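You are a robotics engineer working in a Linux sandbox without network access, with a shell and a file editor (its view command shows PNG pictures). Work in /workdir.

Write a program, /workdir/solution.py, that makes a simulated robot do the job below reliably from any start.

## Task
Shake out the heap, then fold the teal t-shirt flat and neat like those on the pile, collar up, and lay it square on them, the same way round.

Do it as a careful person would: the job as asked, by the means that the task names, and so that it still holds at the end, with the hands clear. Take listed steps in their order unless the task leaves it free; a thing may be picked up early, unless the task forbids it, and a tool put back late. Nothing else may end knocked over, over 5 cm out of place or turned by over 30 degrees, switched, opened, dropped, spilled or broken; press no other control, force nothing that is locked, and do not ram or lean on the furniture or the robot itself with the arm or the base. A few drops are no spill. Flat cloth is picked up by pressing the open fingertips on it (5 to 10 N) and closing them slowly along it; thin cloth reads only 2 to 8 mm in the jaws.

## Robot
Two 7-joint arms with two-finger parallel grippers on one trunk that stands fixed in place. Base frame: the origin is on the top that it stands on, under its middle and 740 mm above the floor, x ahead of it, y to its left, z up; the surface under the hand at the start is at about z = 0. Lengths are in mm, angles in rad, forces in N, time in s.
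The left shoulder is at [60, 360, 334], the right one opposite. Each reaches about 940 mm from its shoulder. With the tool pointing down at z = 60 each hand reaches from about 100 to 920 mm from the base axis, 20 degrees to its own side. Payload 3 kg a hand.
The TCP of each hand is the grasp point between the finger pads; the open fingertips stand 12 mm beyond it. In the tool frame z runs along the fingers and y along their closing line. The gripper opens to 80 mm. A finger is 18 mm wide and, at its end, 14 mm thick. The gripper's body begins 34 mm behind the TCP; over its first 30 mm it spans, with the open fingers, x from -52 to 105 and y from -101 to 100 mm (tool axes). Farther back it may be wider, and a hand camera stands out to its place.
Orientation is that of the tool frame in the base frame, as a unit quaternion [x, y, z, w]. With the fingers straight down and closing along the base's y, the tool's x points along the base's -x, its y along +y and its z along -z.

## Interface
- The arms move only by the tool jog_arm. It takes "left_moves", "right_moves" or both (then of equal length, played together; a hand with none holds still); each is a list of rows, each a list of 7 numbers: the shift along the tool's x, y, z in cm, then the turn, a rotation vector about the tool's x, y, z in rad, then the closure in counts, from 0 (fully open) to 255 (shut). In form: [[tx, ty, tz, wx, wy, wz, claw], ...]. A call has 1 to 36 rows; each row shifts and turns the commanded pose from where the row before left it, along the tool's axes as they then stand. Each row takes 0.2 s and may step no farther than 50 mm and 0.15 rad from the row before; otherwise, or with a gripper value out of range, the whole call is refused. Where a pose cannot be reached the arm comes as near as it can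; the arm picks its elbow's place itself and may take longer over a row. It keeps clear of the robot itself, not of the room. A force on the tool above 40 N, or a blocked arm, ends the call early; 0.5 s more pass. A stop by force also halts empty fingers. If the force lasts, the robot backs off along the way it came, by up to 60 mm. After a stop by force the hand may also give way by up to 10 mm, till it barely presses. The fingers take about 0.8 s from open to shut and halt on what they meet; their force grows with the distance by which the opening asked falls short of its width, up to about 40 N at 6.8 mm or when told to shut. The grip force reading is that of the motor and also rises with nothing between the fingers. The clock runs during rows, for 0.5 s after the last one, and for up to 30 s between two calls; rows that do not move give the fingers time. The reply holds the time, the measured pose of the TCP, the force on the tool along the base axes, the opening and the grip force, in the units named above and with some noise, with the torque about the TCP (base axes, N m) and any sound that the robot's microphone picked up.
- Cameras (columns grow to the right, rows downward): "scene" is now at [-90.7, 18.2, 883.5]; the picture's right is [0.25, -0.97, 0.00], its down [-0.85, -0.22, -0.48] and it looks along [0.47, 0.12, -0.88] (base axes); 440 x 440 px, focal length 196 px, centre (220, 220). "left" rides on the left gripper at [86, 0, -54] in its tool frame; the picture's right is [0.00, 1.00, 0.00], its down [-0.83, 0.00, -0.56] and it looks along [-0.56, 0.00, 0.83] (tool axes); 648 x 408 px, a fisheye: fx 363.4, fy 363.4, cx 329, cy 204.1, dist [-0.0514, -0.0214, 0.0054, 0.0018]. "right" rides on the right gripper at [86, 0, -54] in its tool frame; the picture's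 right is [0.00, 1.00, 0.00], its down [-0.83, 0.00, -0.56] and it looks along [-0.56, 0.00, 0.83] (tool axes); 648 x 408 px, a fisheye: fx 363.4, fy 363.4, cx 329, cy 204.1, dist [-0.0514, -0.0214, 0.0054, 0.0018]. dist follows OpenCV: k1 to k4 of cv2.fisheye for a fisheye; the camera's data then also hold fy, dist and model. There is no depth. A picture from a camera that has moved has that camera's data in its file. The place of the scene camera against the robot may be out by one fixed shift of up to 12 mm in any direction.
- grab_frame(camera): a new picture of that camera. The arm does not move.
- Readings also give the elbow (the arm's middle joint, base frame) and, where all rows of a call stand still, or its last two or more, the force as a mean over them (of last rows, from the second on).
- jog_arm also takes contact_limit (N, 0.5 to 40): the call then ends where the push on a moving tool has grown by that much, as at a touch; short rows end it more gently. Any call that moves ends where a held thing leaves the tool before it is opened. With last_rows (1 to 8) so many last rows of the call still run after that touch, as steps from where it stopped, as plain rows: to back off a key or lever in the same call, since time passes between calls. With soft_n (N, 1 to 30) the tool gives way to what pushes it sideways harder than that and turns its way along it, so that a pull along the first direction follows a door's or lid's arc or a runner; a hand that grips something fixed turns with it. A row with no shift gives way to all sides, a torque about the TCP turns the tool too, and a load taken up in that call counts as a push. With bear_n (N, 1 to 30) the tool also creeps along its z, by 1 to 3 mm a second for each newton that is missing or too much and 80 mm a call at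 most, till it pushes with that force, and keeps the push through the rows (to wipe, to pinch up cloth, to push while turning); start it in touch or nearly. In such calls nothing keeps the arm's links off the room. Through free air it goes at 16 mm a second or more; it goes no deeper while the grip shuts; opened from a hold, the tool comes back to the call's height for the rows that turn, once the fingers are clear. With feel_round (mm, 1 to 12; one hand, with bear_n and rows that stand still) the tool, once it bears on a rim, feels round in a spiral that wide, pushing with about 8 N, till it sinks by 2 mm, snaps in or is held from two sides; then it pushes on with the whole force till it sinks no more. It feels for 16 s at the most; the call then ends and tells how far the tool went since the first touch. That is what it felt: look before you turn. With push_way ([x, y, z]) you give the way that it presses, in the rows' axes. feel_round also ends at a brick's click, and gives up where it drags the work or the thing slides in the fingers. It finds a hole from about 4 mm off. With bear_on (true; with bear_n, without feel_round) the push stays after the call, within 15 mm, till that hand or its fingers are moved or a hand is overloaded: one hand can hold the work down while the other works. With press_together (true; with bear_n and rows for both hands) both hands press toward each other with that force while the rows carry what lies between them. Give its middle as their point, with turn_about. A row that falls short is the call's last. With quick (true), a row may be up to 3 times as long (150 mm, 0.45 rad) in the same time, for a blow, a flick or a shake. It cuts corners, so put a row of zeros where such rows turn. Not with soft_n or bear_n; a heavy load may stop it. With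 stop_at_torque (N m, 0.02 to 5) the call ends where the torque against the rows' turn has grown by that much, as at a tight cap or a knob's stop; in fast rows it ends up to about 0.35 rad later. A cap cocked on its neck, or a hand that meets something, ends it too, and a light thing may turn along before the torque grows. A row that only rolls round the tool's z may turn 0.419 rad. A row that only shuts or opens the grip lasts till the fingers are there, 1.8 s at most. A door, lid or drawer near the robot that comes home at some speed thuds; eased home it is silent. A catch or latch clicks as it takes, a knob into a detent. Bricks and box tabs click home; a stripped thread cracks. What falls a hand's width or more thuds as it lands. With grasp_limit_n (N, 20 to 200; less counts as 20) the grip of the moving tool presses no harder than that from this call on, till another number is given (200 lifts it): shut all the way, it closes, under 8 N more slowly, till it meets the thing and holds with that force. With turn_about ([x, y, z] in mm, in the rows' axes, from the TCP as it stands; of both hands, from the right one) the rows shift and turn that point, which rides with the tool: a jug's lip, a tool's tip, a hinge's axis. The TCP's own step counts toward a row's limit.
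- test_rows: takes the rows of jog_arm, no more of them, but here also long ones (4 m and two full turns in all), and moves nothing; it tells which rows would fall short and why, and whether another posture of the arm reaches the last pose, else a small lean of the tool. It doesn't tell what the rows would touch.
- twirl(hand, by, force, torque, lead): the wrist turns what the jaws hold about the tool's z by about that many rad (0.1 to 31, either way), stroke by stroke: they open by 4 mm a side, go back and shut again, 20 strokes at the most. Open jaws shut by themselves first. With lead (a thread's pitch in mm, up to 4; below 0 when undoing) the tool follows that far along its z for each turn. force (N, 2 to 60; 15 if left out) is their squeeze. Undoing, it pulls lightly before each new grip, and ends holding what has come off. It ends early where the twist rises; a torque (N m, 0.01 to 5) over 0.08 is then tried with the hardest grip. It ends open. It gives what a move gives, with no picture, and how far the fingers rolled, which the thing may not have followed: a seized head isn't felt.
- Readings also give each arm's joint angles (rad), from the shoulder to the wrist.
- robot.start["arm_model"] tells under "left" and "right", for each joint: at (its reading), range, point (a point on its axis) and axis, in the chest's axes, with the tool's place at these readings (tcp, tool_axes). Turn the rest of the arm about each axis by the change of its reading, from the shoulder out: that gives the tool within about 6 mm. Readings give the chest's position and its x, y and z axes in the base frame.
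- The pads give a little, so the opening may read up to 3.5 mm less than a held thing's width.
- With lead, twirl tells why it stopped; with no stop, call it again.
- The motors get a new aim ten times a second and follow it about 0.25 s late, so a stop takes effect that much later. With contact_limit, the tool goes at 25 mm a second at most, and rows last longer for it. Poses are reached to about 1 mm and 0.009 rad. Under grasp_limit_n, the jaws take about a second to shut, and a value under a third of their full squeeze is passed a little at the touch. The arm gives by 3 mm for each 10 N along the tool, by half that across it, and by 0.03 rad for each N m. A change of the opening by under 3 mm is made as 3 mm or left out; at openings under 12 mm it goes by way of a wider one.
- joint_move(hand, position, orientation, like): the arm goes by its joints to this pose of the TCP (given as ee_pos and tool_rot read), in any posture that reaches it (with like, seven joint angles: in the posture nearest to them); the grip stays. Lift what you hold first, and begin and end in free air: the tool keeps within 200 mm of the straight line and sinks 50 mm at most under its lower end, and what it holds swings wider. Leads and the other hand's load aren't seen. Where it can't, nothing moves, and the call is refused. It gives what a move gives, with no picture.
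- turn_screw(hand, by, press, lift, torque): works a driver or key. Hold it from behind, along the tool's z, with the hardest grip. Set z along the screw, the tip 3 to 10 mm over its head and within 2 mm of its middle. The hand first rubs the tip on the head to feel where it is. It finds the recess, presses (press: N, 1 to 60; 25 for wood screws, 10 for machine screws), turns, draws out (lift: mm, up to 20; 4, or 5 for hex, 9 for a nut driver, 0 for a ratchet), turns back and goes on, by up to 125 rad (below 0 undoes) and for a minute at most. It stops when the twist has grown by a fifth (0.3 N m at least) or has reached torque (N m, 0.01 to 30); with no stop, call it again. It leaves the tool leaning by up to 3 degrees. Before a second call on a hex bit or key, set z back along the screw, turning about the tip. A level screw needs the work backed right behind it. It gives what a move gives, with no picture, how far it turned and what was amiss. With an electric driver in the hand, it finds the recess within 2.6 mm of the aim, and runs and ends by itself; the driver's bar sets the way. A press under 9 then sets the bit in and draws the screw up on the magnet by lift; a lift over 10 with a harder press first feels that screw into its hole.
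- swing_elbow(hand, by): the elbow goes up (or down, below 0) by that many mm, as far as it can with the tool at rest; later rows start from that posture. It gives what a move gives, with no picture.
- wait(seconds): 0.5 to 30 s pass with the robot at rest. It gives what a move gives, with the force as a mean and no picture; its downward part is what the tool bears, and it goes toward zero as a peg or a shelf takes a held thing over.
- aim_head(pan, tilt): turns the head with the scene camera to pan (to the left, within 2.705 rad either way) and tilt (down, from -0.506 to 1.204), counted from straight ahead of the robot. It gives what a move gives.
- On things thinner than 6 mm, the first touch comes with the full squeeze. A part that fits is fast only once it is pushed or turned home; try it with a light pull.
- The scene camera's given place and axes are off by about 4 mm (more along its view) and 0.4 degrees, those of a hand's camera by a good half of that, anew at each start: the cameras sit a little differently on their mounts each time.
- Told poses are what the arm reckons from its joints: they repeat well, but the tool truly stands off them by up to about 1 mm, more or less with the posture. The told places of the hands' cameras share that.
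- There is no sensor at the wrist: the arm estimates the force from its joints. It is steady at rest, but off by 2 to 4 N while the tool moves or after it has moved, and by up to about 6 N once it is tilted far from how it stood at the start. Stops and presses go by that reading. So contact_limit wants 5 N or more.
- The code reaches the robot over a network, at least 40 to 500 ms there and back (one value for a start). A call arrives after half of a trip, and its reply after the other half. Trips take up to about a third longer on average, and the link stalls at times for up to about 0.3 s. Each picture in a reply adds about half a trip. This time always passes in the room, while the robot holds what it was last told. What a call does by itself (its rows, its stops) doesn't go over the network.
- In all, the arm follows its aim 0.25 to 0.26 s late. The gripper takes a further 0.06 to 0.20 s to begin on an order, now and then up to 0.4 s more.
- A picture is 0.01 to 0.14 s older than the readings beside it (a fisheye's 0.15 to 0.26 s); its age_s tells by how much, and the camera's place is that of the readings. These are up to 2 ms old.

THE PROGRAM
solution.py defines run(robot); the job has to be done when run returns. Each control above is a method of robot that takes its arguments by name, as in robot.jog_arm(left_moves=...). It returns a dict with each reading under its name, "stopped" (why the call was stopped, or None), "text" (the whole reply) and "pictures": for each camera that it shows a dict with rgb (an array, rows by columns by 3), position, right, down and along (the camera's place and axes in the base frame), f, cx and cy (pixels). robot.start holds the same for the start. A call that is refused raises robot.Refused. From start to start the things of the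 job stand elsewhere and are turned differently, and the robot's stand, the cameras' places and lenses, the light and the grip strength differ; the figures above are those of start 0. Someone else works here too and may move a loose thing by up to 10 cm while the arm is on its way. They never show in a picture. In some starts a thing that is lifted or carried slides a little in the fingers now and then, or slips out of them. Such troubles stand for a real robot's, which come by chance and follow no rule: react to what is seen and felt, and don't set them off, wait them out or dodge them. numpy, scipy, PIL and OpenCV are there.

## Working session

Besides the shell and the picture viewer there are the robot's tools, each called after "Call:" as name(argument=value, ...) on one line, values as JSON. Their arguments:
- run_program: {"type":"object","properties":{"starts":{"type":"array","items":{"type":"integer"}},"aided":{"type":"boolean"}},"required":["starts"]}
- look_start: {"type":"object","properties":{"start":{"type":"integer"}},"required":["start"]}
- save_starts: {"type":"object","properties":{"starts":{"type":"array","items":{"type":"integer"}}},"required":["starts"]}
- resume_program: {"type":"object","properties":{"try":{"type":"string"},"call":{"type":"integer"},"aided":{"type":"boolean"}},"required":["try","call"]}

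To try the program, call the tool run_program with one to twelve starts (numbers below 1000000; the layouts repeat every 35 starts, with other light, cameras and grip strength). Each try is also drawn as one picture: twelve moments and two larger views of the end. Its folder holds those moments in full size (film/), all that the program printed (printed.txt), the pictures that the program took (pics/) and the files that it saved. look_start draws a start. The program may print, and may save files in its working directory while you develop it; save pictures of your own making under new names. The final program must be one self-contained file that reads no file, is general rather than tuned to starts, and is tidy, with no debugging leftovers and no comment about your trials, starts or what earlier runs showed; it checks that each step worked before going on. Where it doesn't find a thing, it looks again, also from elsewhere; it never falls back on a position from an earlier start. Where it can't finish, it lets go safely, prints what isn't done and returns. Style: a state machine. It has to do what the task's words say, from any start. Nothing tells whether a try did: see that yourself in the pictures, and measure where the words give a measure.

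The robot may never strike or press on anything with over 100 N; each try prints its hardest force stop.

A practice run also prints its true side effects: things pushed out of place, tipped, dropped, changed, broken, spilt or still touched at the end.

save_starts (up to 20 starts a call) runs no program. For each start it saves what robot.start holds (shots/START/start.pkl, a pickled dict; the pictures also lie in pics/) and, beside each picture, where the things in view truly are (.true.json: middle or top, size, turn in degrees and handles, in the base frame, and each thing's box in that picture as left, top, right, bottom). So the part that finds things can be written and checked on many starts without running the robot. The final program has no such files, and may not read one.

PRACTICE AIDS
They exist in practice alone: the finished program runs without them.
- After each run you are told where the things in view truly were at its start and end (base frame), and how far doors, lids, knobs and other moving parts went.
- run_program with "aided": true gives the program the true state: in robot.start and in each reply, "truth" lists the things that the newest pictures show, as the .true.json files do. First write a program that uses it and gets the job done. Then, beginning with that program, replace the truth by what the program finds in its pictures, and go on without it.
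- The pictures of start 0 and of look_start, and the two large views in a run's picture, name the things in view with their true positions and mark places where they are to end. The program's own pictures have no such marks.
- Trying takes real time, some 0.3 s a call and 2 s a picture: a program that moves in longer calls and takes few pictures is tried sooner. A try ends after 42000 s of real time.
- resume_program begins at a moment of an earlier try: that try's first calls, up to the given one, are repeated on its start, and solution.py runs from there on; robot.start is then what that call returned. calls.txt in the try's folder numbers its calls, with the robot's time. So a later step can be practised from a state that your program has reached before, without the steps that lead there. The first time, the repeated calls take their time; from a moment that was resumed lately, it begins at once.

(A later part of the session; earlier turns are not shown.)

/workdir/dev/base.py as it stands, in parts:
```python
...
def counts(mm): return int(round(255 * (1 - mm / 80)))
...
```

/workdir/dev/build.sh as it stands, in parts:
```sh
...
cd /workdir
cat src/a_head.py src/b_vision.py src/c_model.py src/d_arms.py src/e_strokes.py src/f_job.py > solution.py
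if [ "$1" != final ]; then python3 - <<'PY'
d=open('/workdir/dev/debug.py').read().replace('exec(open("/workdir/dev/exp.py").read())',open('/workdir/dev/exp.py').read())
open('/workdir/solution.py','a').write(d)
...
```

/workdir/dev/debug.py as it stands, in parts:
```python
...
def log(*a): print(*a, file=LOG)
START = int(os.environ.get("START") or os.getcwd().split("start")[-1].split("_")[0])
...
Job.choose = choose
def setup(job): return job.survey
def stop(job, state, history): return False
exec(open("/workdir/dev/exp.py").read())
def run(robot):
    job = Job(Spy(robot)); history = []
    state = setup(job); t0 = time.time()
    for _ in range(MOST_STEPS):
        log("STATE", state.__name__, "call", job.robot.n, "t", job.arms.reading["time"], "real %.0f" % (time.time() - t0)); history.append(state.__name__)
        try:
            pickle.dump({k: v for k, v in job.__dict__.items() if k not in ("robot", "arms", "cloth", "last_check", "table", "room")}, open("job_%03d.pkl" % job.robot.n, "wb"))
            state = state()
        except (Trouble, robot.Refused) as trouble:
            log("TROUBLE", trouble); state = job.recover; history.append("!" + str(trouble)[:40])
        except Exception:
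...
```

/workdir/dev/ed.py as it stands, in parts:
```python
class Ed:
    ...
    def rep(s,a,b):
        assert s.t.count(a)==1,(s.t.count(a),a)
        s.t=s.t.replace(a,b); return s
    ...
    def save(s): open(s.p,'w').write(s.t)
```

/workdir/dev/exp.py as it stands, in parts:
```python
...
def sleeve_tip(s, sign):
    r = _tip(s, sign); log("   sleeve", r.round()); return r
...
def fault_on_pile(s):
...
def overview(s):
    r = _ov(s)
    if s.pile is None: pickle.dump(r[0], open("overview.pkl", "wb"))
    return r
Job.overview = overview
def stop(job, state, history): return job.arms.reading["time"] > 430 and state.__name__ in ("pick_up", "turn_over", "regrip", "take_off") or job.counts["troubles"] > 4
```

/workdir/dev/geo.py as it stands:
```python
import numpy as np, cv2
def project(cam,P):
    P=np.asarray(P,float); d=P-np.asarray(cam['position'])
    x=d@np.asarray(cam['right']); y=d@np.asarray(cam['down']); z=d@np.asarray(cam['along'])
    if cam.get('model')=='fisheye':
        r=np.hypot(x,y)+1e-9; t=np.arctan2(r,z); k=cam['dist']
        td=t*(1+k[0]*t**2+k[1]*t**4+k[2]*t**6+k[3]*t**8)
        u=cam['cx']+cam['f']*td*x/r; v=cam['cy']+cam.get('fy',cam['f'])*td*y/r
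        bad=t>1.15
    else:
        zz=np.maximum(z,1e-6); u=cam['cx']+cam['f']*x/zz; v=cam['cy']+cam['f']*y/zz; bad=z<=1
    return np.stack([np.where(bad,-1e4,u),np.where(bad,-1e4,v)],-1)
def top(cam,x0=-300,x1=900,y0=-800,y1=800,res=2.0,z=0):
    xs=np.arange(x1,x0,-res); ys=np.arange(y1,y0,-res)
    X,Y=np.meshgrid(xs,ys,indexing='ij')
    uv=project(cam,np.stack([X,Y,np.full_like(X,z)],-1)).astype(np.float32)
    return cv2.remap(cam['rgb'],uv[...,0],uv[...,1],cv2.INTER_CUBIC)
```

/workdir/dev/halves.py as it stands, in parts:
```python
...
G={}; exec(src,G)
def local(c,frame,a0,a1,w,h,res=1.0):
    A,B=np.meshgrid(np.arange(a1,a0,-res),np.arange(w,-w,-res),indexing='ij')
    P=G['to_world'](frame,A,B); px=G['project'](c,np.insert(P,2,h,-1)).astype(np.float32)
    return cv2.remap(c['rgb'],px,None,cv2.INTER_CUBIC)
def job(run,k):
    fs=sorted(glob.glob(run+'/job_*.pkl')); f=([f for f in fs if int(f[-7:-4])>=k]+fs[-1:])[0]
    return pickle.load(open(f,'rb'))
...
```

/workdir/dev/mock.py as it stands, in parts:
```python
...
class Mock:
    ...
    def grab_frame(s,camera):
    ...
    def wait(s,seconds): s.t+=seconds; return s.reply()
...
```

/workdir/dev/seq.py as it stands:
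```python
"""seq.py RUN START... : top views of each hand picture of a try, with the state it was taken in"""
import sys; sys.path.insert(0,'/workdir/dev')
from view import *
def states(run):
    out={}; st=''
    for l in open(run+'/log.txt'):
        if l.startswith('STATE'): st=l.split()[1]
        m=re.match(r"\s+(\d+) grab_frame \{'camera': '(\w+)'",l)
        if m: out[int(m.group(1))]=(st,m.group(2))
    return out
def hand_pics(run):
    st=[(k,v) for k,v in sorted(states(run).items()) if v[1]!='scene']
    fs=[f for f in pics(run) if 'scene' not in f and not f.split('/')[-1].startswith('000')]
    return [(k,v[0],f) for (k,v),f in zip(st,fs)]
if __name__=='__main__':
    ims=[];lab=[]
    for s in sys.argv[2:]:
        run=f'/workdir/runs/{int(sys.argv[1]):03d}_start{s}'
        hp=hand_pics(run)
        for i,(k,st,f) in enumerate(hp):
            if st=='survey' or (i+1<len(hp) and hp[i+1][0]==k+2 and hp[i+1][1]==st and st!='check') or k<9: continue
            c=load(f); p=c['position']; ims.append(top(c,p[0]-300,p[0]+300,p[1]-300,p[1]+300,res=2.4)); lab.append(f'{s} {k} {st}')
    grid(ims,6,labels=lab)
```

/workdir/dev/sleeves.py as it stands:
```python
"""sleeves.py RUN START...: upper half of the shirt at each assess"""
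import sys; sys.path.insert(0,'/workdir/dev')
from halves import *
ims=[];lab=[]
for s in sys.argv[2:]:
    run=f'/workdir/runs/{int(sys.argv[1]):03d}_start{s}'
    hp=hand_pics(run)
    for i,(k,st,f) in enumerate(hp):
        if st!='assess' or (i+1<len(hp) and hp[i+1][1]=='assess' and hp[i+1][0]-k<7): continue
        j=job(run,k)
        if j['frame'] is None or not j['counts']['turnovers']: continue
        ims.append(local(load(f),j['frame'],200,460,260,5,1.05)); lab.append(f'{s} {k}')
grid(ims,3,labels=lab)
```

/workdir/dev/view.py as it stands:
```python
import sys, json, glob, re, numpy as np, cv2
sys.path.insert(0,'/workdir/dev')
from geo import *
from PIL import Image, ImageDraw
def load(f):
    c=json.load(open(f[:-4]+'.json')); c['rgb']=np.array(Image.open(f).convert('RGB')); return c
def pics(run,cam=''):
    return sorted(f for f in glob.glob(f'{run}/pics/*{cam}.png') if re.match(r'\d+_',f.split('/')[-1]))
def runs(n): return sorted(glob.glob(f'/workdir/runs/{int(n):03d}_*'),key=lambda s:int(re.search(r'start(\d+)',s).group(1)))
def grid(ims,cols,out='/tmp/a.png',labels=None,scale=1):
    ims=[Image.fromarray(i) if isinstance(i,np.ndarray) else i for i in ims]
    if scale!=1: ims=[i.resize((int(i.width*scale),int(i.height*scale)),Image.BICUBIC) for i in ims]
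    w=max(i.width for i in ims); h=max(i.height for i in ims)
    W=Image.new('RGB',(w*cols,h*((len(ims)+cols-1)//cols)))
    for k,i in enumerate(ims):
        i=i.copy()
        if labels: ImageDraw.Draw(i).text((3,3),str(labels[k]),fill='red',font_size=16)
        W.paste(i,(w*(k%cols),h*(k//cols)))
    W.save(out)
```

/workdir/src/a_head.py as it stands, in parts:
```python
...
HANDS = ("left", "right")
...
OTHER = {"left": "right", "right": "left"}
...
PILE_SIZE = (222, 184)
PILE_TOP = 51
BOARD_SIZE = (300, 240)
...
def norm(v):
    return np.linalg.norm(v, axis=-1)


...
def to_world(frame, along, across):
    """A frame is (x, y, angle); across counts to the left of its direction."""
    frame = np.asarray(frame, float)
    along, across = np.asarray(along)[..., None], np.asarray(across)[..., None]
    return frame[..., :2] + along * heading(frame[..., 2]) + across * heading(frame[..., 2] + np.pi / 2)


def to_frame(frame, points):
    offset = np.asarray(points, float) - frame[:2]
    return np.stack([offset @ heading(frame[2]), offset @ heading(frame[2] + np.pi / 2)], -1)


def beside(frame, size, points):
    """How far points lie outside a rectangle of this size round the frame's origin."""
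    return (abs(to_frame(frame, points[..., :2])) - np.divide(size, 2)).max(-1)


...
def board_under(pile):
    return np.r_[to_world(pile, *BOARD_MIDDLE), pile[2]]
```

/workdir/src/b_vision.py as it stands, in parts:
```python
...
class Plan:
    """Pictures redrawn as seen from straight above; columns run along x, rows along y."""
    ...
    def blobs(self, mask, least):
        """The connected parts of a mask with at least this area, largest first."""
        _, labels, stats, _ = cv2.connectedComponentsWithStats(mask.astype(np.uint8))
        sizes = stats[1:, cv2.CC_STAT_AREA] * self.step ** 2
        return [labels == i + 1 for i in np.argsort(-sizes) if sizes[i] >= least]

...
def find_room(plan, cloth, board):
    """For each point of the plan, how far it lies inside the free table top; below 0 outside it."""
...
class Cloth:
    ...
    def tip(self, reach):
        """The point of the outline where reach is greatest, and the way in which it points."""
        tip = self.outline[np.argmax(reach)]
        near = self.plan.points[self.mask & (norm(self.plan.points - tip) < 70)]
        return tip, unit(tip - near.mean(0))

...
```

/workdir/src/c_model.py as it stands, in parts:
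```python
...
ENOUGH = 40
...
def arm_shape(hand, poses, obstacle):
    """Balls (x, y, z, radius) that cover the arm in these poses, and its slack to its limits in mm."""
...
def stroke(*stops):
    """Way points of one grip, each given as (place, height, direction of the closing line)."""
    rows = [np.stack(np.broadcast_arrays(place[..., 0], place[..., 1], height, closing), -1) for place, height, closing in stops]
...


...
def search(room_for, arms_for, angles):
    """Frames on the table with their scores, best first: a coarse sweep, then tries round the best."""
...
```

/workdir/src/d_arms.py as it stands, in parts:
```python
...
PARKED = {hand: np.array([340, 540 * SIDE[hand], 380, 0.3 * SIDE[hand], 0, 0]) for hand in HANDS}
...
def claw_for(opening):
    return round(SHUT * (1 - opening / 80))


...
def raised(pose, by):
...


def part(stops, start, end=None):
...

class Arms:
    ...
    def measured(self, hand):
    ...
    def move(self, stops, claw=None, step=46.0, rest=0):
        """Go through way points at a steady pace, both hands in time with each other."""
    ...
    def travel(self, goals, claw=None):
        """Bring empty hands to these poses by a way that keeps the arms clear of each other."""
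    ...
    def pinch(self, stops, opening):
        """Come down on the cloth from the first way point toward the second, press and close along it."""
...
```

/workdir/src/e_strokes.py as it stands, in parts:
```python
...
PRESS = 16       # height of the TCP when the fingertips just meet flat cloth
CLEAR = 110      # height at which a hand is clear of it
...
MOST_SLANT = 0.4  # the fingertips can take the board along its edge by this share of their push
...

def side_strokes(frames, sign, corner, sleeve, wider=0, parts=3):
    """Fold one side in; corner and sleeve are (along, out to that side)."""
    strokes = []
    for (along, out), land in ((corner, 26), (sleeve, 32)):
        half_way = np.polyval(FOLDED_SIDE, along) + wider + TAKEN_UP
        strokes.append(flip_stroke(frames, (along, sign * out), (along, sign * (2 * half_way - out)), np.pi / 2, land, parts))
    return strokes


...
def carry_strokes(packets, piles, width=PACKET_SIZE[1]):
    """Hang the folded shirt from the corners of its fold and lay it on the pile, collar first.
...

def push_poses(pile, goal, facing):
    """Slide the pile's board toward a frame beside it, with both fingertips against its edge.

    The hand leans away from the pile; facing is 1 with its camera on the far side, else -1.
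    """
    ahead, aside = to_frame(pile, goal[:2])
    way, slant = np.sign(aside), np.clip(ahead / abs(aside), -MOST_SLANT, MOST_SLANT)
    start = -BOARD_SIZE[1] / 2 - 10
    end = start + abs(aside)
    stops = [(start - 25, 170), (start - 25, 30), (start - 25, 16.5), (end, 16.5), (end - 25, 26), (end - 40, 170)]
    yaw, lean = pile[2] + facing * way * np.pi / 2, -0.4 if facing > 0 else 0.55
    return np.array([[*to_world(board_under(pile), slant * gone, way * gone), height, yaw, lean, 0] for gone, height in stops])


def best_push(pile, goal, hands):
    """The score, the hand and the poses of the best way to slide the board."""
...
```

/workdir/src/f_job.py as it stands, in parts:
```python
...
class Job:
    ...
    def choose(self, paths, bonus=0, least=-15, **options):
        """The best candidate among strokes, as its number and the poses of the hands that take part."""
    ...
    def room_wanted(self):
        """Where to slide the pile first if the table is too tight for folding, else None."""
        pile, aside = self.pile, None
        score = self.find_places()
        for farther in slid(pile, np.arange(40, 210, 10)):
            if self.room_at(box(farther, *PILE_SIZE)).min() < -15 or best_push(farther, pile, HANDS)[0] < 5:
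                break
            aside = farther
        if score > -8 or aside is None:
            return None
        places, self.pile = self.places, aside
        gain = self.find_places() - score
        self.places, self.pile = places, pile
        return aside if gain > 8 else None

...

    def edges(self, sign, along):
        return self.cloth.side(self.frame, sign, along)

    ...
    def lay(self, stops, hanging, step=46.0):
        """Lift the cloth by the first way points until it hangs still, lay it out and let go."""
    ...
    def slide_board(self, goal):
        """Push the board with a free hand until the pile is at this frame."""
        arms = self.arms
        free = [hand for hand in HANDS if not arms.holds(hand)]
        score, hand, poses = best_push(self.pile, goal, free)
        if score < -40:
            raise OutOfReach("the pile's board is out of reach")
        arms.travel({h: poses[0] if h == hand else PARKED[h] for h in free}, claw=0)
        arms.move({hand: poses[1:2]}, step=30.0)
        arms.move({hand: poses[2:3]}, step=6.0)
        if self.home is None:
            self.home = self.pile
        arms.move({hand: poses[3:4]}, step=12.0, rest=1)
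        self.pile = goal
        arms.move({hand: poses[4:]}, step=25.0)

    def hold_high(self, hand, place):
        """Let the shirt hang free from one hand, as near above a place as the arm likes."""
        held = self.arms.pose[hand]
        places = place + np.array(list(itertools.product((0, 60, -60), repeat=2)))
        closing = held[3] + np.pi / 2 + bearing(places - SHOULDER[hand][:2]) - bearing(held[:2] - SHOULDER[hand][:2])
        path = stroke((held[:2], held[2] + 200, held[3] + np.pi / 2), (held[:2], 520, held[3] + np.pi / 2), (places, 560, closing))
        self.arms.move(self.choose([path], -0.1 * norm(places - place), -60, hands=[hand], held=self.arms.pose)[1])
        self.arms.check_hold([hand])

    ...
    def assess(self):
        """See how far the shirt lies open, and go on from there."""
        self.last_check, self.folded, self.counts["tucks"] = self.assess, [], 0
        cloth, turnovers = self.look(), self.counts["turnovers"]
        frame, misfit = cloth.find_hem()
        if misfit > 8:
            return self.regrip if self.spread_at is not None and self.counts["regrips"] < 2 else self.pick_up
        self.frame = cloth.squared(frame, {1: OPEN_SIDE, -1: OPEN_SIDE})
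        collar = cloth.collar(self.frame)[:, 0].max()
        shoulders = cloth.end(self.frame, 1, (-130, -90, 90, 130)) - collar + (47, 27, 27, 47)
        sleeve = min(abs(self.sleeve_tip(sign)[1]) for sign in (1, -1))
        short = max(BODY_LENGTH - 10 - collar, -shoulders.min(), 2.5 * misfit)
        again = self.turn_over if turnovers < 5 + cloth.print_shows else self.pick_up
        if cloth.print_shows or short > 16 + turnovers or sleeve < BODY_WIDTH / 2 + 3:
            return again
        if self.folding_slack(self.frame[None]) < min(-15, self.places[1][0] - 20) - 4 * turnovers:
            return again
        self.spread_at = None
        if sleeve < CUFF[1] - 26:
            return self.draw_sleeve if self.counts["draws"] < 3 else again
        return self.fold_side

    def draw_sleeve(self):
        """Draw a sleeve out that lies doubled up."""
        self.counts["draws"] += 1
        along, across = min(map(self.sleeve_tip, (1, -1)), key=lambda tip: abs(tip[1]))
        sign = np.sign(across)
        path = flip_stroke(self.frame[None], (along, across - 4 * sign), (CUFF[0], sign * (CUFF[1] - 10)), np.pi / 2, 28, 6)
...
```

View /tmp/a.png

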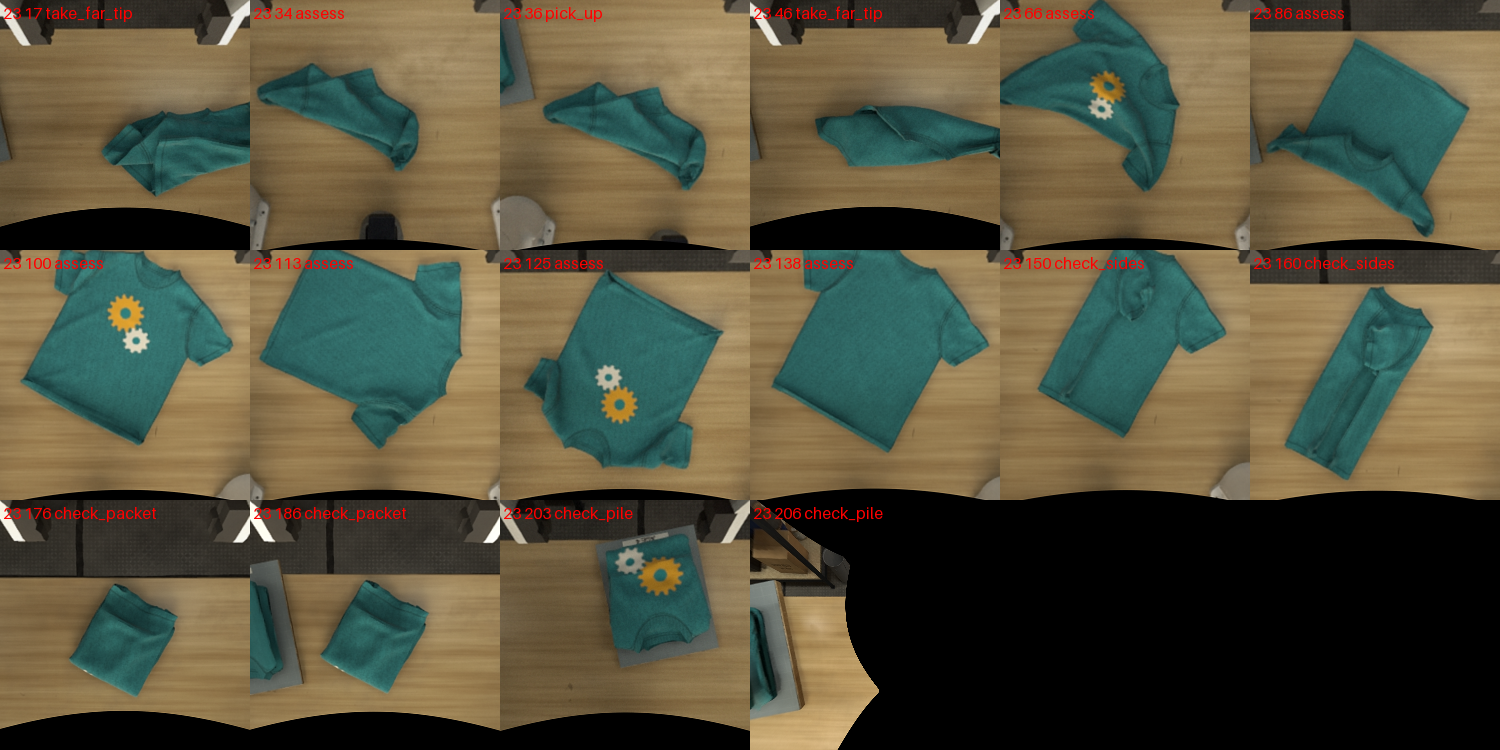

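```bash
cd /workdir && cp -r src dev/src_022 && python3 - <<'E'
import sys; sys.path.insert(0,'dev')
from ed import Ed
e=Ed('src/e_strokes.py')
s=open('src/e_strokes.py').read()
s=s[:s.index('def push_poses')]+'''def best_push(points, way, tilt, hands):
    """The score, the hand and the poses of the best way to push with both fingertips, the hand tilted back."""
    options = []
    for hand, half_turns in itertools.product(hands, range(-3, 4)):
        camera_ahead = half_turns % 2
        poses = np.array([[*point, way + np.pi * half_turns, 1.4 * tilt if camera_ahead else -tilt, 0] for point in points])
        slack = arm_shape(hand, poses, lambda points: ENOUGH + points[..., 2])[1].min()
        options.append((min(slack, 15) + 2 - 4 * camera_ahead, hand, poses))
    return max(options, key=lambda option: option[0])


def board_push(pile, goal, hands):
    """Slide the pile's board by its edge toward a frame beside it."""
    ahead, aside = to_frame(pile, goal[:2])
    sign, slant = np.sign(aside), np.clip(ahead / abs(aside), -MOST_SLANT, MOST_SLANT)
    start = -BOARD_SIZE[1] / 2 - 10
    end = start + abs(aside)
    stops = [(start - 25, 170), (start - 25, 30), (start - 25, 16.5), (end, 16.5), (end - 25, 26), (end - 40, 170)]
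    points = [(*to_world(board_under(pile), slant * gone, sign * gone), height) for gone, height in stops]
    return best_push(points, pile[2] + sign * np.pi / 2, 0.4, hands)


def side_push(pile, sign, along, depth):
    """Push in what hangs over one side of the pile: up to that side, and then this far in over its top."""
    stops = [(55, 120), (55, 0), (15, 0), (11, 15), (9 - depth, 16), (45, 22), (55, 120)]
    points = [(*to_world(pile, along, sign * (PILE_SIZE[1] / 2 + out)), PILE_TOP + height) for out, height in stops]
    return best_push(points, pile[2] - sign * np.pi / 2, 0.17, HANDS)
'''
s=s.replace('''def side_strokes(''','''def brush_stroke(frames, sign):
    """Sweep outward over a sleeve, just above flat cloth."""
    start, end, closing = to_world(frames, 335, sign * 100), to_world(frames, 295, sign * 255), frames[:, 2] + sign * 0.25
    return stroke((start, CLEAR, closing), (start, PRESS + 3, closing), (end, PRESS + 1, closing), (end, CLEAR, closing))


def side_strokes(''')
open('src/e_strokes.py','w').write(s)
e=Ed('src/f_job.py')
e.rep("best_push(farther, pile, HANDS)","board_push(farther, pile, HANDS)")
e.rep("best_push(self.pile, goal, free)","board_push(self.pile, goal, free)")
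e.rep('''            return self.draw_sleeve if self.counts["draws"] < 3 else again
        return self.fold_side

    def draw_sleeve(self):
        """Draw a sleeve out that lies doubled up."""
        self.counts["draws"] += 1
        along, across = min(map(self.sleeve_tip, (1, -1)), key=lambda tip: abs(tip[1]))
''','''            return (self.brush_sleeve, self.draw_sleeve, self.brush_sleeve, again)[min(self.counts["draws"], 3)]
        return self.fold_side

    def brush_sleeve(self):
        """Brush out a cuff that lies folded back on its sleeve."""
        arms = self.arms
        self.counts["draws"] += 1
        _, stops = self.choose([brush_stroke(self.frame[None], np.sign(self.shorter_sleeve()[1]))])
        arms.travel({hand: stops[hand][0] if hand in stops else PARKED[hand] for hand in HANDS}, claw_for(36))
        arms.move(part(stops, 1, 2), step=20.0, rest=1)
        arms.move(part(stops, 2, 3), step=14.0)
        arms.move(part(stops, 3))
        return self.assess

    def draw_sleeve(self):
        """Lift a sleeve off a cuff that lies folded under it, and draw it out."""
        self.counts["draws"] += 1
        along, across = self.shorter_sleeve()
''')
e.rep("sleeve = min(abs(self.sleeve_tip(sign)[1]) for sign in (1, -1))","sleeve = abs(self.shorter_sleeve()[1])")
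e.rep('''    def edges(self, sign, along):''','''    def shorter_sleeve(self):
        return min(map(self.sleeve_tip, (1, -1)), key=lambda tip: abs(tip[1]))

    def edges(self, sign, along):''')
e.rep('''    def hold_high(self''','''    def push_side(self, sign, along, depth):
        """Push one side of the shirt on the pile in."""
        arms = self.arms
        score, hand, poses = side_push(self.pile, sign, along, depth)
        if score < -15:
            return
        arms.travel({hand: poses[0], OTHER[hand]: PARKED[OTHER[hand]]}, claw_for(40))
        arms.move({hand: poses[1:2]}, step=30.0)
        arms.move({hand: poses[2:5]}, step=7.0, rest=1)
        arms.move({hand: poses[5:]}, step=25.0)

    def hold_high(self''')
e.save()
E
cat > dev/resume.py <<'E'
def restore(job, run, call):
    d = f"/workdir/runs/{run}"
    job.__dict__.update(pickle.load(open(sorted(__import__("glob").glob(d + "/job_*.pkl"))[1], "rb")))
    job.table = plan = Plan([pickle.load(open(d + "/overview.pkl", "rb"))], (400, 0), 800, 0.0, 5.0)
    heap = min(plan.blobs(plan.teal, 8000), key=lambda b: norm(plan.points[b].mean(0) - job.where))
    job.room = find_room(plan, heap, beside(board_under(job.pile), BOARD_SIZE, plan.points) < 20)
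    job.__dict__.update(pickle.load(open(d + "/job_%03d.pkl" % call, "rb")))
    job.arms.reading = job.robot.wait(seconds=0.5); job.arms.pose = {h: job.arms.measured(h) for h in HANDS}
def side_view(s, sign, name):
    hand = "left" if sign > 0 else "right"
    with contextlib.suppress(Trouble):
        pose = np.r_[to_world(s.pile, 0, 230 * sign), 120, s.pile[2] - sign * np.pi / 2, -0.45, 0]
        s.arms.travel({hand: raised(pose, 150), OTHER[hand]: PARKED[OTHER[hand]]}, claw=0); s.arms.move({hand: [pose]})
        from PIL import Image
        Image.fromarray(np.asarray(s.robot.grab_frame(camera=hand)["pictures"][hand]["rgb"], np.uint8)).save(name)
        s.arms.move({hand: [raised(pose, 150)]})
_init = Arms.__init__
def init(s, robot, obstacle):
    if "left_ee_pos" not in robot.start: robot.start = robot.wait(seconds=0.5)
    _init(s, robot, obstacle)
Arms.__init__ = init
E
cp dev/exp.py dev/exp_022.py; cat dev/build.sh
python3 - <<'E'
s=open('/workdir/dev/exp_022.py').read()
s=s[:s.index('_fop = ')]+s[s.index('_ov = '):s.index('def stop')]
open('/workdir/dev/exp_common.py','w').write(s+open('/workdir/dev/resume.py').read())
open('/workdir/dev/exp.py','w').write(open('/workdir/dev/exp_common.py').read()+'''
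def setup(job):
    if START == 27:
        restore(job, "022_start27", 55); return job.brush_sleeve
    if START == 16:
        restore(job, "022_start16", 50); return job.brush_sleeve
    restore(job, "022_start15", 109)
    def square():
        job.push_side(1, -65, 3); job.push_side(-1, -65, 3)
        log("   fault", job.fault_on_pile()); side_view(job, -1, "side_r.png"); side_view(job, 1, "side_l.png")
    return square
def stop(job, state, history): return state.__name__ not in ("assess", "brush_sleeve")
''')
E
dev/build.sh; grep -nE "^ *(5[3-6]|10[7-9]|110)\b" runs/022_start27/calls.txt runs/022_start15/calls.txt | cut -c1-140; grep -E "^   (55|109) " runs/022_start27/log.txt runs/022_start15/log.txt | cut -c1-100
```

```text
#!/bin/bash
# build.sh [final]
cd /workdir
cat src/a_head.py src/b_vision.py src/c_model.py src/d_arms.py src/e_strokes.py src/f_job.py > solution.py
if [ "$1" != final ]; then python3 - <<'PY'
d=open('/workdir/dev/debug.py').read().replace('exec(open("/workdir/dev/exp.py").read())',open('/workdir/dev/exp.py').read())
open('/workdir/solution.py','a').write(d)
PY
fi
python3 -m py_compile solution.py && rm -rf __pycache__
runs/022_start27/calls.txt:53:53 194.3 s grab_frame
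runs/022_start27/calls.txt:54:54 196.7 s jog_arm
runs/022_start27/calls.txt:55:55 196.9 s grab_frame
runs/022_start27/calls.txt:56:56 201.1 s jog_arm
runs/022_start27/calls.txt:107:107 355.4 s jog_arm
runs/022_start27/calls.txt:108:108 356.8 s jog_arm
runs/022_start27/calls.txt:109:109 363.9 s jog_arm
runs/022_start27/calls.txt:110:110 370.7 s joint_move
runs/022_start15/calls.txt:53:53 175.2 s jog_arm
runs/022_start15/calls.txt:54:54 177.8 s jog_arm
runs/022_start15/calls.txt:55:55 179.1 s jog_arm
runs/022_start15/calls.txt:56:56 180.8 s jog_arm
runs/022_start15/calls.txt:107:107 345.3 s jog_arm
runs/022_start15/calls.txt:108:108 346.9 s jog_arm
runs/022_start15/calls.txt:109:109 348.2 s jog_arm
runs/022_start15/calls.txt:110:110 354.0 s jog_arm
runs/022_start27/log.txt:   55 grab_frame {'camera': 'left'} {'corners': [[699.0, 90.0, 1.0], [458.0
runs/022_start27/log.txt:   109 jog 31 real 5 t 363.9  ('l', [527, 86, 514], 80.0, [1, 0, 1], 'q', [
runs/022_start15/log.txt:   55 jog 1 real 34 t 179.1  ('l', [307, 122, 24], 27.8, [1, -2, 2], 'q', [
runs/022_start15/log.txt:   109 jog 3 real 19 t 348.2  ('l', [571, 322, 166], 28.0, [0, -1, 0], 'q',
```

Call:
resume_program(try="022_start27", call=55, aided=true)

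```text
start 27: the program ran to its end; ended at 198 s after 1 calls; force stops 0; side effects: shirt board was pushed out of place; picture: runs/023_start27/film.png
truly, at the start (base frame, mm): teal t-shirt middle [276.0, 43.0, 32.0], its own corners (two of the hem, then the upper outer ends) [[340.0, -4.0, 1.0], [279.0, 36.0, 1.0], [301.0, 150.0, 1.0], [269.0, -51.0, 1.0]], the middle of its top edge [226.0, 114.0, 5.0], 20% lying open; folded teal t-shirt middle [539.0, 212.0, 40.0], turned 48.0 degrees; folded teal t-shirt middle [527.0, 216.0, 19.0], turned 46.0 degrees; shirt board middle [541.0, 204.0, 5.0], turned 47.0 degrees
truly, at the end (base frame, mm): teal t-shirt middle [458.0, 74.0, 4.0], its own corners (two of the hem, then the upper outer ends) [[200.0, 160.0, 15.0], [458.0, 351.0, 9.0], [673.0, 61.0, 23.0], [344.0, -152.0, 4.0]], the middle of its top edge [582.0, -80.0, 2.0], 94% lying open
brush_sleeve CRASH
```

Call:
resume_program(try="022_start15", call=109, aided=true)

```text
start 15: the program ran to its end; ended at 396 s after 19 calls; force stops 0; side effects: shirt board was pushed out of place; picture: runs/024_start15/film.png
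truly, at the start (base frame, mm): teal t-shirt middle [405.0, 55.0, 32.0], its own corners (two of the hem, then the upper outer ends) [[476.0, 91.0, 1.0], [413.0, 55.0, 1.0], [320.0, 126.0, 1.0], [486.0, 7.0, 1.0]], the middle of its top edge [319.0, 42.0, 5.0], 20% lying open; folded teal t-shirt middle [428.0, 483.0, 40.0], turned 101.0 degrees; folded teal t-shirt middle [417.0, 471.0, 19.0], turned 99.0 degrees; shirt board middle [436.0, 479.0, 5.0], turned 100.0 degrees
truly, at the end (base frame, mm): teal t-shirt middle [491.0, 235.0, 62.0], its own corners (two of the hem, then the upper outer ends) [[406.0, 160.0, 56.0], [385.0, 318.0, 43.0], [441.0, 201.0, 63.0], [455.0, 259.0, 63.0]], the middle of its top edge [384.0, 208.0, 52.0], 29% lying open; folded teal t-shirt middle [480.0, 229.0, 40.0], turned 104.0 degrees; folded teal t-shirt middle [469.0, 218.0, 19.0], turned 101.0 degrees; shirt board middle [487.0, 227.0, 5.0], turned 102.0 degrees
square
```

```bash
cd /workdir; tail -12 runs/023_start27/log.txt | cut -c1-200; cut -c1-330 runs/024_start15/log.txt | sed "s/, 'q'.*//" ; python3 - <<'E'
import sys; sys.path.insert(0,'dev')
from halves import *
run='runs/024_start15'; J=pickle.load(open(sorted(glob.glob(run+'/job_*.pkl'))[-1],'rb'))
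fs=[f for f in pics(run) if 'scene' not in f and '/000' not in f]
ims=[local(load(f),J['pile']+(0,0,np.pi),-150,150,150,63,0.8) for f in fs[:-2]]+[np.array(Image.open(f).convert('RGB'))[::-1,::-1] for f in fs[-2:]]
grid(ims,2)
E
```

```text
  File "solution.py", line 1214, in brush_sleeve
    _, stops = self.choose([brush_stroke(self.frame[None], np.sign(self.shorter_sleeve()[1]))])
                                                                   ~~~~~~~~~~~~~~~~~~~^^
  File "solution.py", line 996, in shorter_sleeve
    return min(map(self.sleeve_tip, (1, -1)), key=lambda tip: abs(tip[1]))
  File "solution.py", line 1527, in sleeve_tip
    r = _tip(s, sign); log("   sleeve", r.round()); return r
  File "solution.py", line 991, in sleeve_tip
    local = to_frame(self.frame, self.cloth.outline)
                                 ^^^^^^^^^^^^^^^^^^
AttributeError: 'NoneType' object has no attribute 'outline'

   1 wait {'seconds': 0.5}
STATE square call 1 t 349.5 real 0
   2 jog 21 real 4 t 354.7  ('l', [384, 357, 171], 40.0, [0, 0, 2]
   3 jog 4 real 1 t 356.4  ('l', [384, 357, 51], 40.0, [0, 0, 2]
   4 jog 10 real 27 t 359.1  ('l', [394, 309, 67], 40.0, [0, -1, 1]
   5 jog 6 real 19 t 361.1  ('l', [383, 356, 171], 40.0, [0, 0, 0]
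   6 jog 17 real 3 t 366.1  ('l', [340, 540, 380], 40.0, [0, -2, 2]
   7 jog 4 real 2 t 368.4  ('r', [452, 72, 51], 40.0, [-1, -1, 0]
   8 jog 10 real 19 t 371.2  ('r', [441, 118, 67], 40.0, [-1, -1, 1]
   9 jog 6 real 19 t 373.1  ('r', [452, 71, 172], 40.0, [-1, -1, 1]
   10 jog 17 real 3 t 377.6  ('l', [469, 301, 364], 80.0, [0, 0, 1]
   11 grab_frame {'camera': 'left'} {'corners': [[604.0, 172.0, 71.0], [561.0, 338.0, 76.0], [374.0, 308.0, 69.0], [433.0, 110.0, 56.0]], 'top_z': 85.0, 'own_corners': [[406.0, 160.0, 56.0], [385.0, 318.0, 43.0], [441.0, 201.0, 63.0], [455.0, 259.0, 63.0]], 'neck': [384.0, 208.0, 52.0]}
   truepile [480.0, 229.0] 104.0
   onpile [-110. -100.] [116. 109.] print [ 2. -3.]
   fault the shirt sticks out over the pile's edge
   12 jog 19 real 3 t 382.6  ('l', [341, 541, 380], 80.0, [0, -2, 2]
   13 jog 4 real 1 t 384.2  ('r', [537, 5, 120], 80.0, [0, -1, 1]
   14 grab_frame {'camera': 'right'} {'corners': [[604.0, 172.0, 71.0], [561.0, 338.0, 76.0], [374.0, 308.0, 69.0], [433.0, 110.0, 56.0]], 'top_z': 85.0, 'own_corners': [[406.0, 160.0, 56.0], [385.0, 318.0, 43.0], [441.0, 201.0, 63.0], [455.0, 259.0, 63.0]], 'neck': [384.0, 208.0, 52.0]}
   truepile [480.0, 229.0] 104.0
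   15 jog 4 real 1 t 386.3  ('r', [534, 5, 270], 80.0, [-1, -1, 0]
   16 jog 19 real 4 t 391.7  ('l', [427, 452, 270], 80.0, [0, -1, 2]
   17 jog 4 real 1 t 393.3  ('l', [428, 453, 120], 80.0, [0, -1, 2]
   18 grab_frame {'camera': 'left'} {'corners': [[604.0, 172.0, 71.0], [561.0, 338.0, 76.0], [374.0, 308.0, 69.0], [433.0, 110.0, 56.0]], 'top_z': 85.0, 'own_corners': [[406.0, 160.0, 56.0], [385.0, 318.0, 43.0], [441.0, 201.0, 63.0], [455.0, 259.0, 63.0]], 'neck': [384.0, 208.0, 52.0]}
   truepile [480.0, 229.0] 104.0
   19 jog 4 real 1 t 395.5  ('l', [426, 451, 270], 80.0, [1, -1, 2]
   pile [480.91 228.96   0.24] frame [538.38 -63.49  -0.49] [176.]
```

View /tmp/a.png

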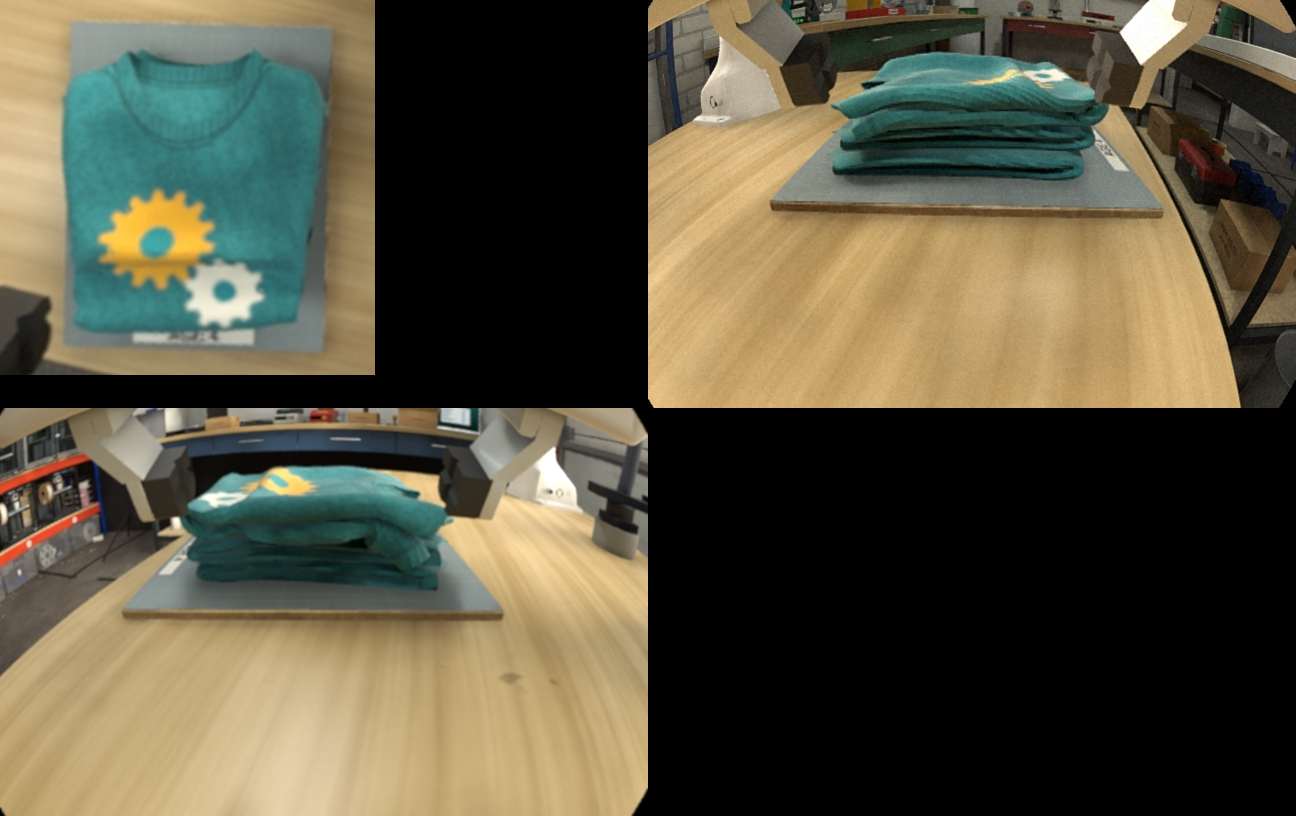

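```bash
cd /workdir && cat > dev/mkexp.sh <<'E'
#!/bin/bash
cd /workdir; cat dev/exp_common.py - > dev/exp.py; dev/build.sh
E
chmod +x dev/mkexp.sh; cat > dev/sq.py <<'E'
"""sq.py RUN...: truth in the pile's frame at each picture of a resumed try, and its pictures"""
import sys; sys.path.insert(0,'/workdir/dev')
from halves import *
import ast
ims=[]
for n in sys.argv[1:]:
  for run in runs(n):
    J=pickle.load(open(sorted(glob.glob(run+'/job_*.pkl'))[-1],'rb')); P=J['pile']; last=''
    for l in open(run+'/log.txt'):
        if "'corners'" in l:
            d=ast.literal_eval(l[l.index("{'corners'"):]); f=lambda q:np.c_[G['to_frame'](P,np.array(q)[:,:2]),np.array(q)[:,2]].round().astype(int).tolist()
            s=f"cor {sorted(c[:2] for c in f(d['corners']))} hem {f(d['own_corners'])[:2]} neck {f([d['neck']])[0][:2]} top {d['top_z']}"
            if s!=last: print(n,s)
            last=s
        if re.search('onpile|fault|TROUBLE|Error',l): print(l.rstrip()[:150])
    fs=[f for f in pics(run) if 'scene' not in f and '/000' not in f]
    a=local(load(fs[-3]),P+(0,0,np.pi),-150,150,150,63,1.2)
    ims.append(np.hstack([a]+[np.array(Image.open(f).convert('RGB'))[::-1,::-1][:250,100:560] for f in fs[-2:]]))
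grid(ims,1)
E
dev/mkexp.sh <<'E'
def setup(job):
    if START == 27:
        restore(job, "022_start27", 55); return job.assess
    restore(job, "022_start15", 109)
    def square():
        job.push_side(1, -65, 18); job.fault_on_pile(); job.push_side(-1, -65, 12)
        log("   fault", job.fault_on_pile()); side_view(job, -1, "side_r.png"); side_view(job, 1, "side_l.png")
    return square
def stop(job, state, history): return state.__name__ not in ("assess", "brush_sleeve")
E
```

```text
(no output)
```

Call:
resume_program(try="022_start27", call=55, aided=true)

```text
start 27: the program ran to its end; ended at 223 s after 13 calls; force stops 0; side effects: shirt board was pushed out of place; picture: runs/025_start27/film.png
truly, at the start (base frame, mm): teal t-shirt middle [276.0, 43.0, 32.0], its own corners (two of the hem, then the upper outer ends) [[340.0, -4.0, 1.0], [279.0, 36.0, 1.0], [301.0, 150.0, 1.0], [269.0, -51.0, 1.0]], the middle of its top edge [226.0, 114.0, 5.0], 20% lying open; folded teal t-shirt middle [539.0, 212.0, 40.0], turned 48.0 degrees; folded teal t-shirt middle [527.0, 216.0, 19.0], turned 46.0 degrees; shirt board middle [541.0, 204.0, 5.0], turned 47.0 degrees
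truly, at the end (base frame, mm): teal t-shirt middle [460.0, 77.0, 3.0], its own corners (two of the hem, then the upper outer ends) [[201.0, 160.0, 15.0], [458.0, 351.0, 9.0], [719.0, 139.0, 1.0], [344.0, -152.0, 4.0]], the middle of its top edge [583.0, -76.0, 2.0], 98% lying open
brush_sleeve
```

Call:
resume_program(try="022_start15", call=109, aided=true)

```text
start 15: the program ran to its end; ended at 409 s after 25 calls; force stops 0; side effects: shirt board was pushed out of place; picture: runs/026_start15/film.png
truly, at the start (base frame, mm): teal t-shirt middle [405.0, 55.0, 32.0], its own corners (two of the hem, then the upper outer ends) [[476.0, 91.0, 1.0], [413.0, 55.0, 1.0], [320.0, 126.0, 1.0], [486.0, 7.0, 1.0]], the middle of its top edge [319.0, 42.0, 5.0], 20% lying open; folded teal t-shirt middle [428.0, 483.0, 40.0], turned 101.0 degrees; folded teal t-shirt middle [417.0, 471.0, 19.0], turned 99.0 degrees; shirt board middle [436.0, 479.0, 5.0], turned 100.0 degrees
truly, at the end (base frame, mm): teal t-shirt middle [491.0, 234.0, 63.0], its own corners (two of the hem, then the upper outer ends) [[406.0, 160.0, 56.0], [388.0, 314.0, 52.0], [442.0, 201.0, 63.0], [455.0, 259.0, 63.0]], the middle of its top edge [384.0, 208.0, 52.0], 28% lying open; folded teal t-shirt middle [480.0, 229.0, 40.0], turned 104.0 degrees; folded teal t-shirt middle [469.0, 218.0, 19.0], turned 101.0 degrees; shirt board middle [487.0, 227.0, 5.0], turned 102.0 degrees
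square
```

```bash
cd /workdir; grep -E "sleeve|TROUBLE|Error" runs/025_start27/log.txt; python3 dev/sleeves.py 25 27; cp /tmp/a.png /tmp/b.png; python3 dev/sq.py 26; python3 -c "
import sys; sys.path.insert(0,'dev')
from view import *
grid([Image.open('/tmp/b.png').crop((0,0,1000,250)),Image.open('/tmp/a.png')],1)"
```

```text
   sleeve [342. 179.]
   sleeve [ 322. -230.]
STATE brush_sleeve call 5 t 203.2 real 6
   sleeve [342. 179.]
   sleeve [ 322. -230.]
   sleeve [319. 233.]
   sleeve [ 321. -232.]
26 cor [[-85, 97], [-84, -94], [103, 87], [107, -85]] hem [[-89, -49, 58], [-70, 105, 52]] neck [-99, 3] top 93.0
   onpile [-110. -100.] [117. 105.] print [ 3. -3.]
   onpile [-111. -103.] [116. 109.] print [3. 2.]
26 cor [[-85, 97], [-74, -105], [103, 87], [107, -85]] hem [[-89, -49, 56], [-70, 105, 52]] neck [-99, 3] top 93.0
   onpile [-110. -100.] [116. 104.] print [ 3. -3.]
   onpile [-111. -105.] [116. 110.] print [3. 2.]
   fault None
```

View /tmp/a.png

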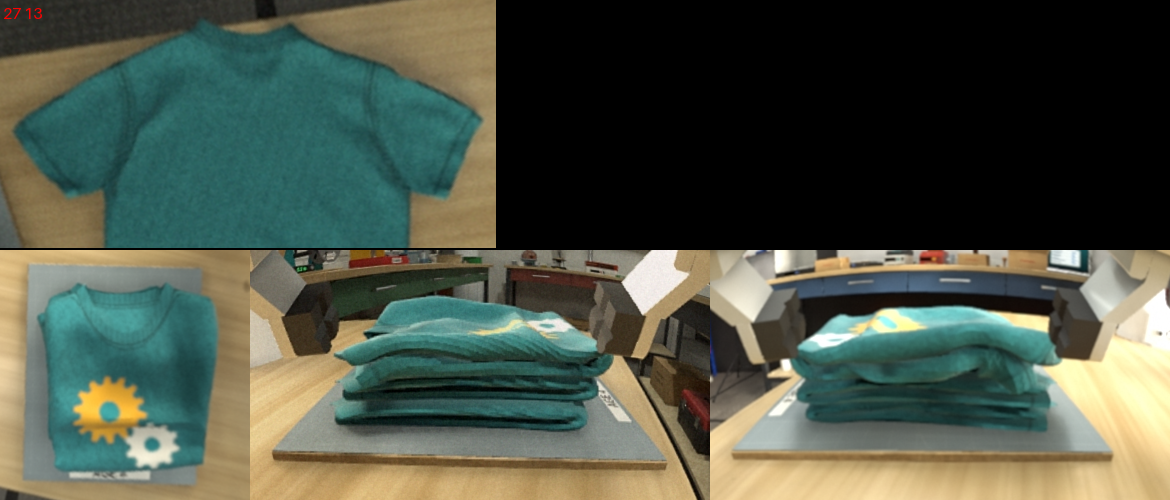

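```bash
cd /workdir && dev/mkexp.sh <<'E'
def setup(job):
    restore(job, "022_start15", 97)
    def carry():
        arms = job.arms; frame, width = job.packet
        _, stops = job.choose(carry_strokes(frame[None], job.pile[None], width), least=-30, hands=HANDS)
        arms.pinch(stops, 60)
        arms.move(part(stops, 2, 3), step=46); job.robot.grab_frame(camera="left")
        arms.move(part(stops, 3, 4), step=49)
        for w in (0, 0, 0, 0.5, 1):
            if w: job.robot.wait(seconds=w)
            r = job.robot.grab_frame(camera="scene"); log("   hang", r.get("time"), [t["own_corners"] for t in r["truth"] if "own_corners" in t])
        job.robot.grab_frame(camera="left"); job.robot.grab_frame(camera="right")
        job.lay(part(stops, 4), 3, 30.0)
        log("   fault", job.fault_on_pile()); side_view(job, -1, "side_r.png"); side_view(job, 1, "side_l.png")
    return carry
E
```

```text
(no output)
```

Call:
resume_program(try="022_start15", call=97, aided=true)

```text
start 15: the program ran to its end; ended at 382 s after 35 calls; force stops 0; side effects: shirt board was pushed out of place; picture: runs/027_start15/film.png
truly, at the start (base frame, mm): teal t-shirt middle [405.0, 55.0, 32.0], its own corners (two of the hem, then the upper outer ends) [[476.0, 91.0, 1.0], [413.0, 55.0, 1.0], [320.0, 126.0, 1.0], [486.0, 7.0, 1.0]], the middle of its top edge [319.0, 42.0, 5.0], 20% lying open; folded teal t-shirt middle [428.0, 483.0, 40.0], turned 101.0 degrees; folded teal t-shirt middle [417.0, 471.0, 19.0], turned 99.0 degrees; shirt board middle [436.0, 479.0, 5.0], turned 100.0 degrees
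truly, at the end (base frame, mm): teal t-shirt middle [493.0, 237.0, 64.0], its own corners (two of the hem, then the upper outer ends) [[417.0, 155.0, 66.0], [388.0, 321.0, 35.0], [442.0, 206.0, 68.0], [457.0, 257.0, 66.0]], the middle of its top edge [388.0, 214.0, 52.0], 28% lying open; folded teal t-shirt middle [480.0, 230.0, 40.0], turned 103.0 degrees; folded teal t-shirt middle [469.0, 218.0, 19.0], turned 101.0 degrees; shirt board middle [487.0, 227.0, 5.0], turned 102.0 degrees
carry
```

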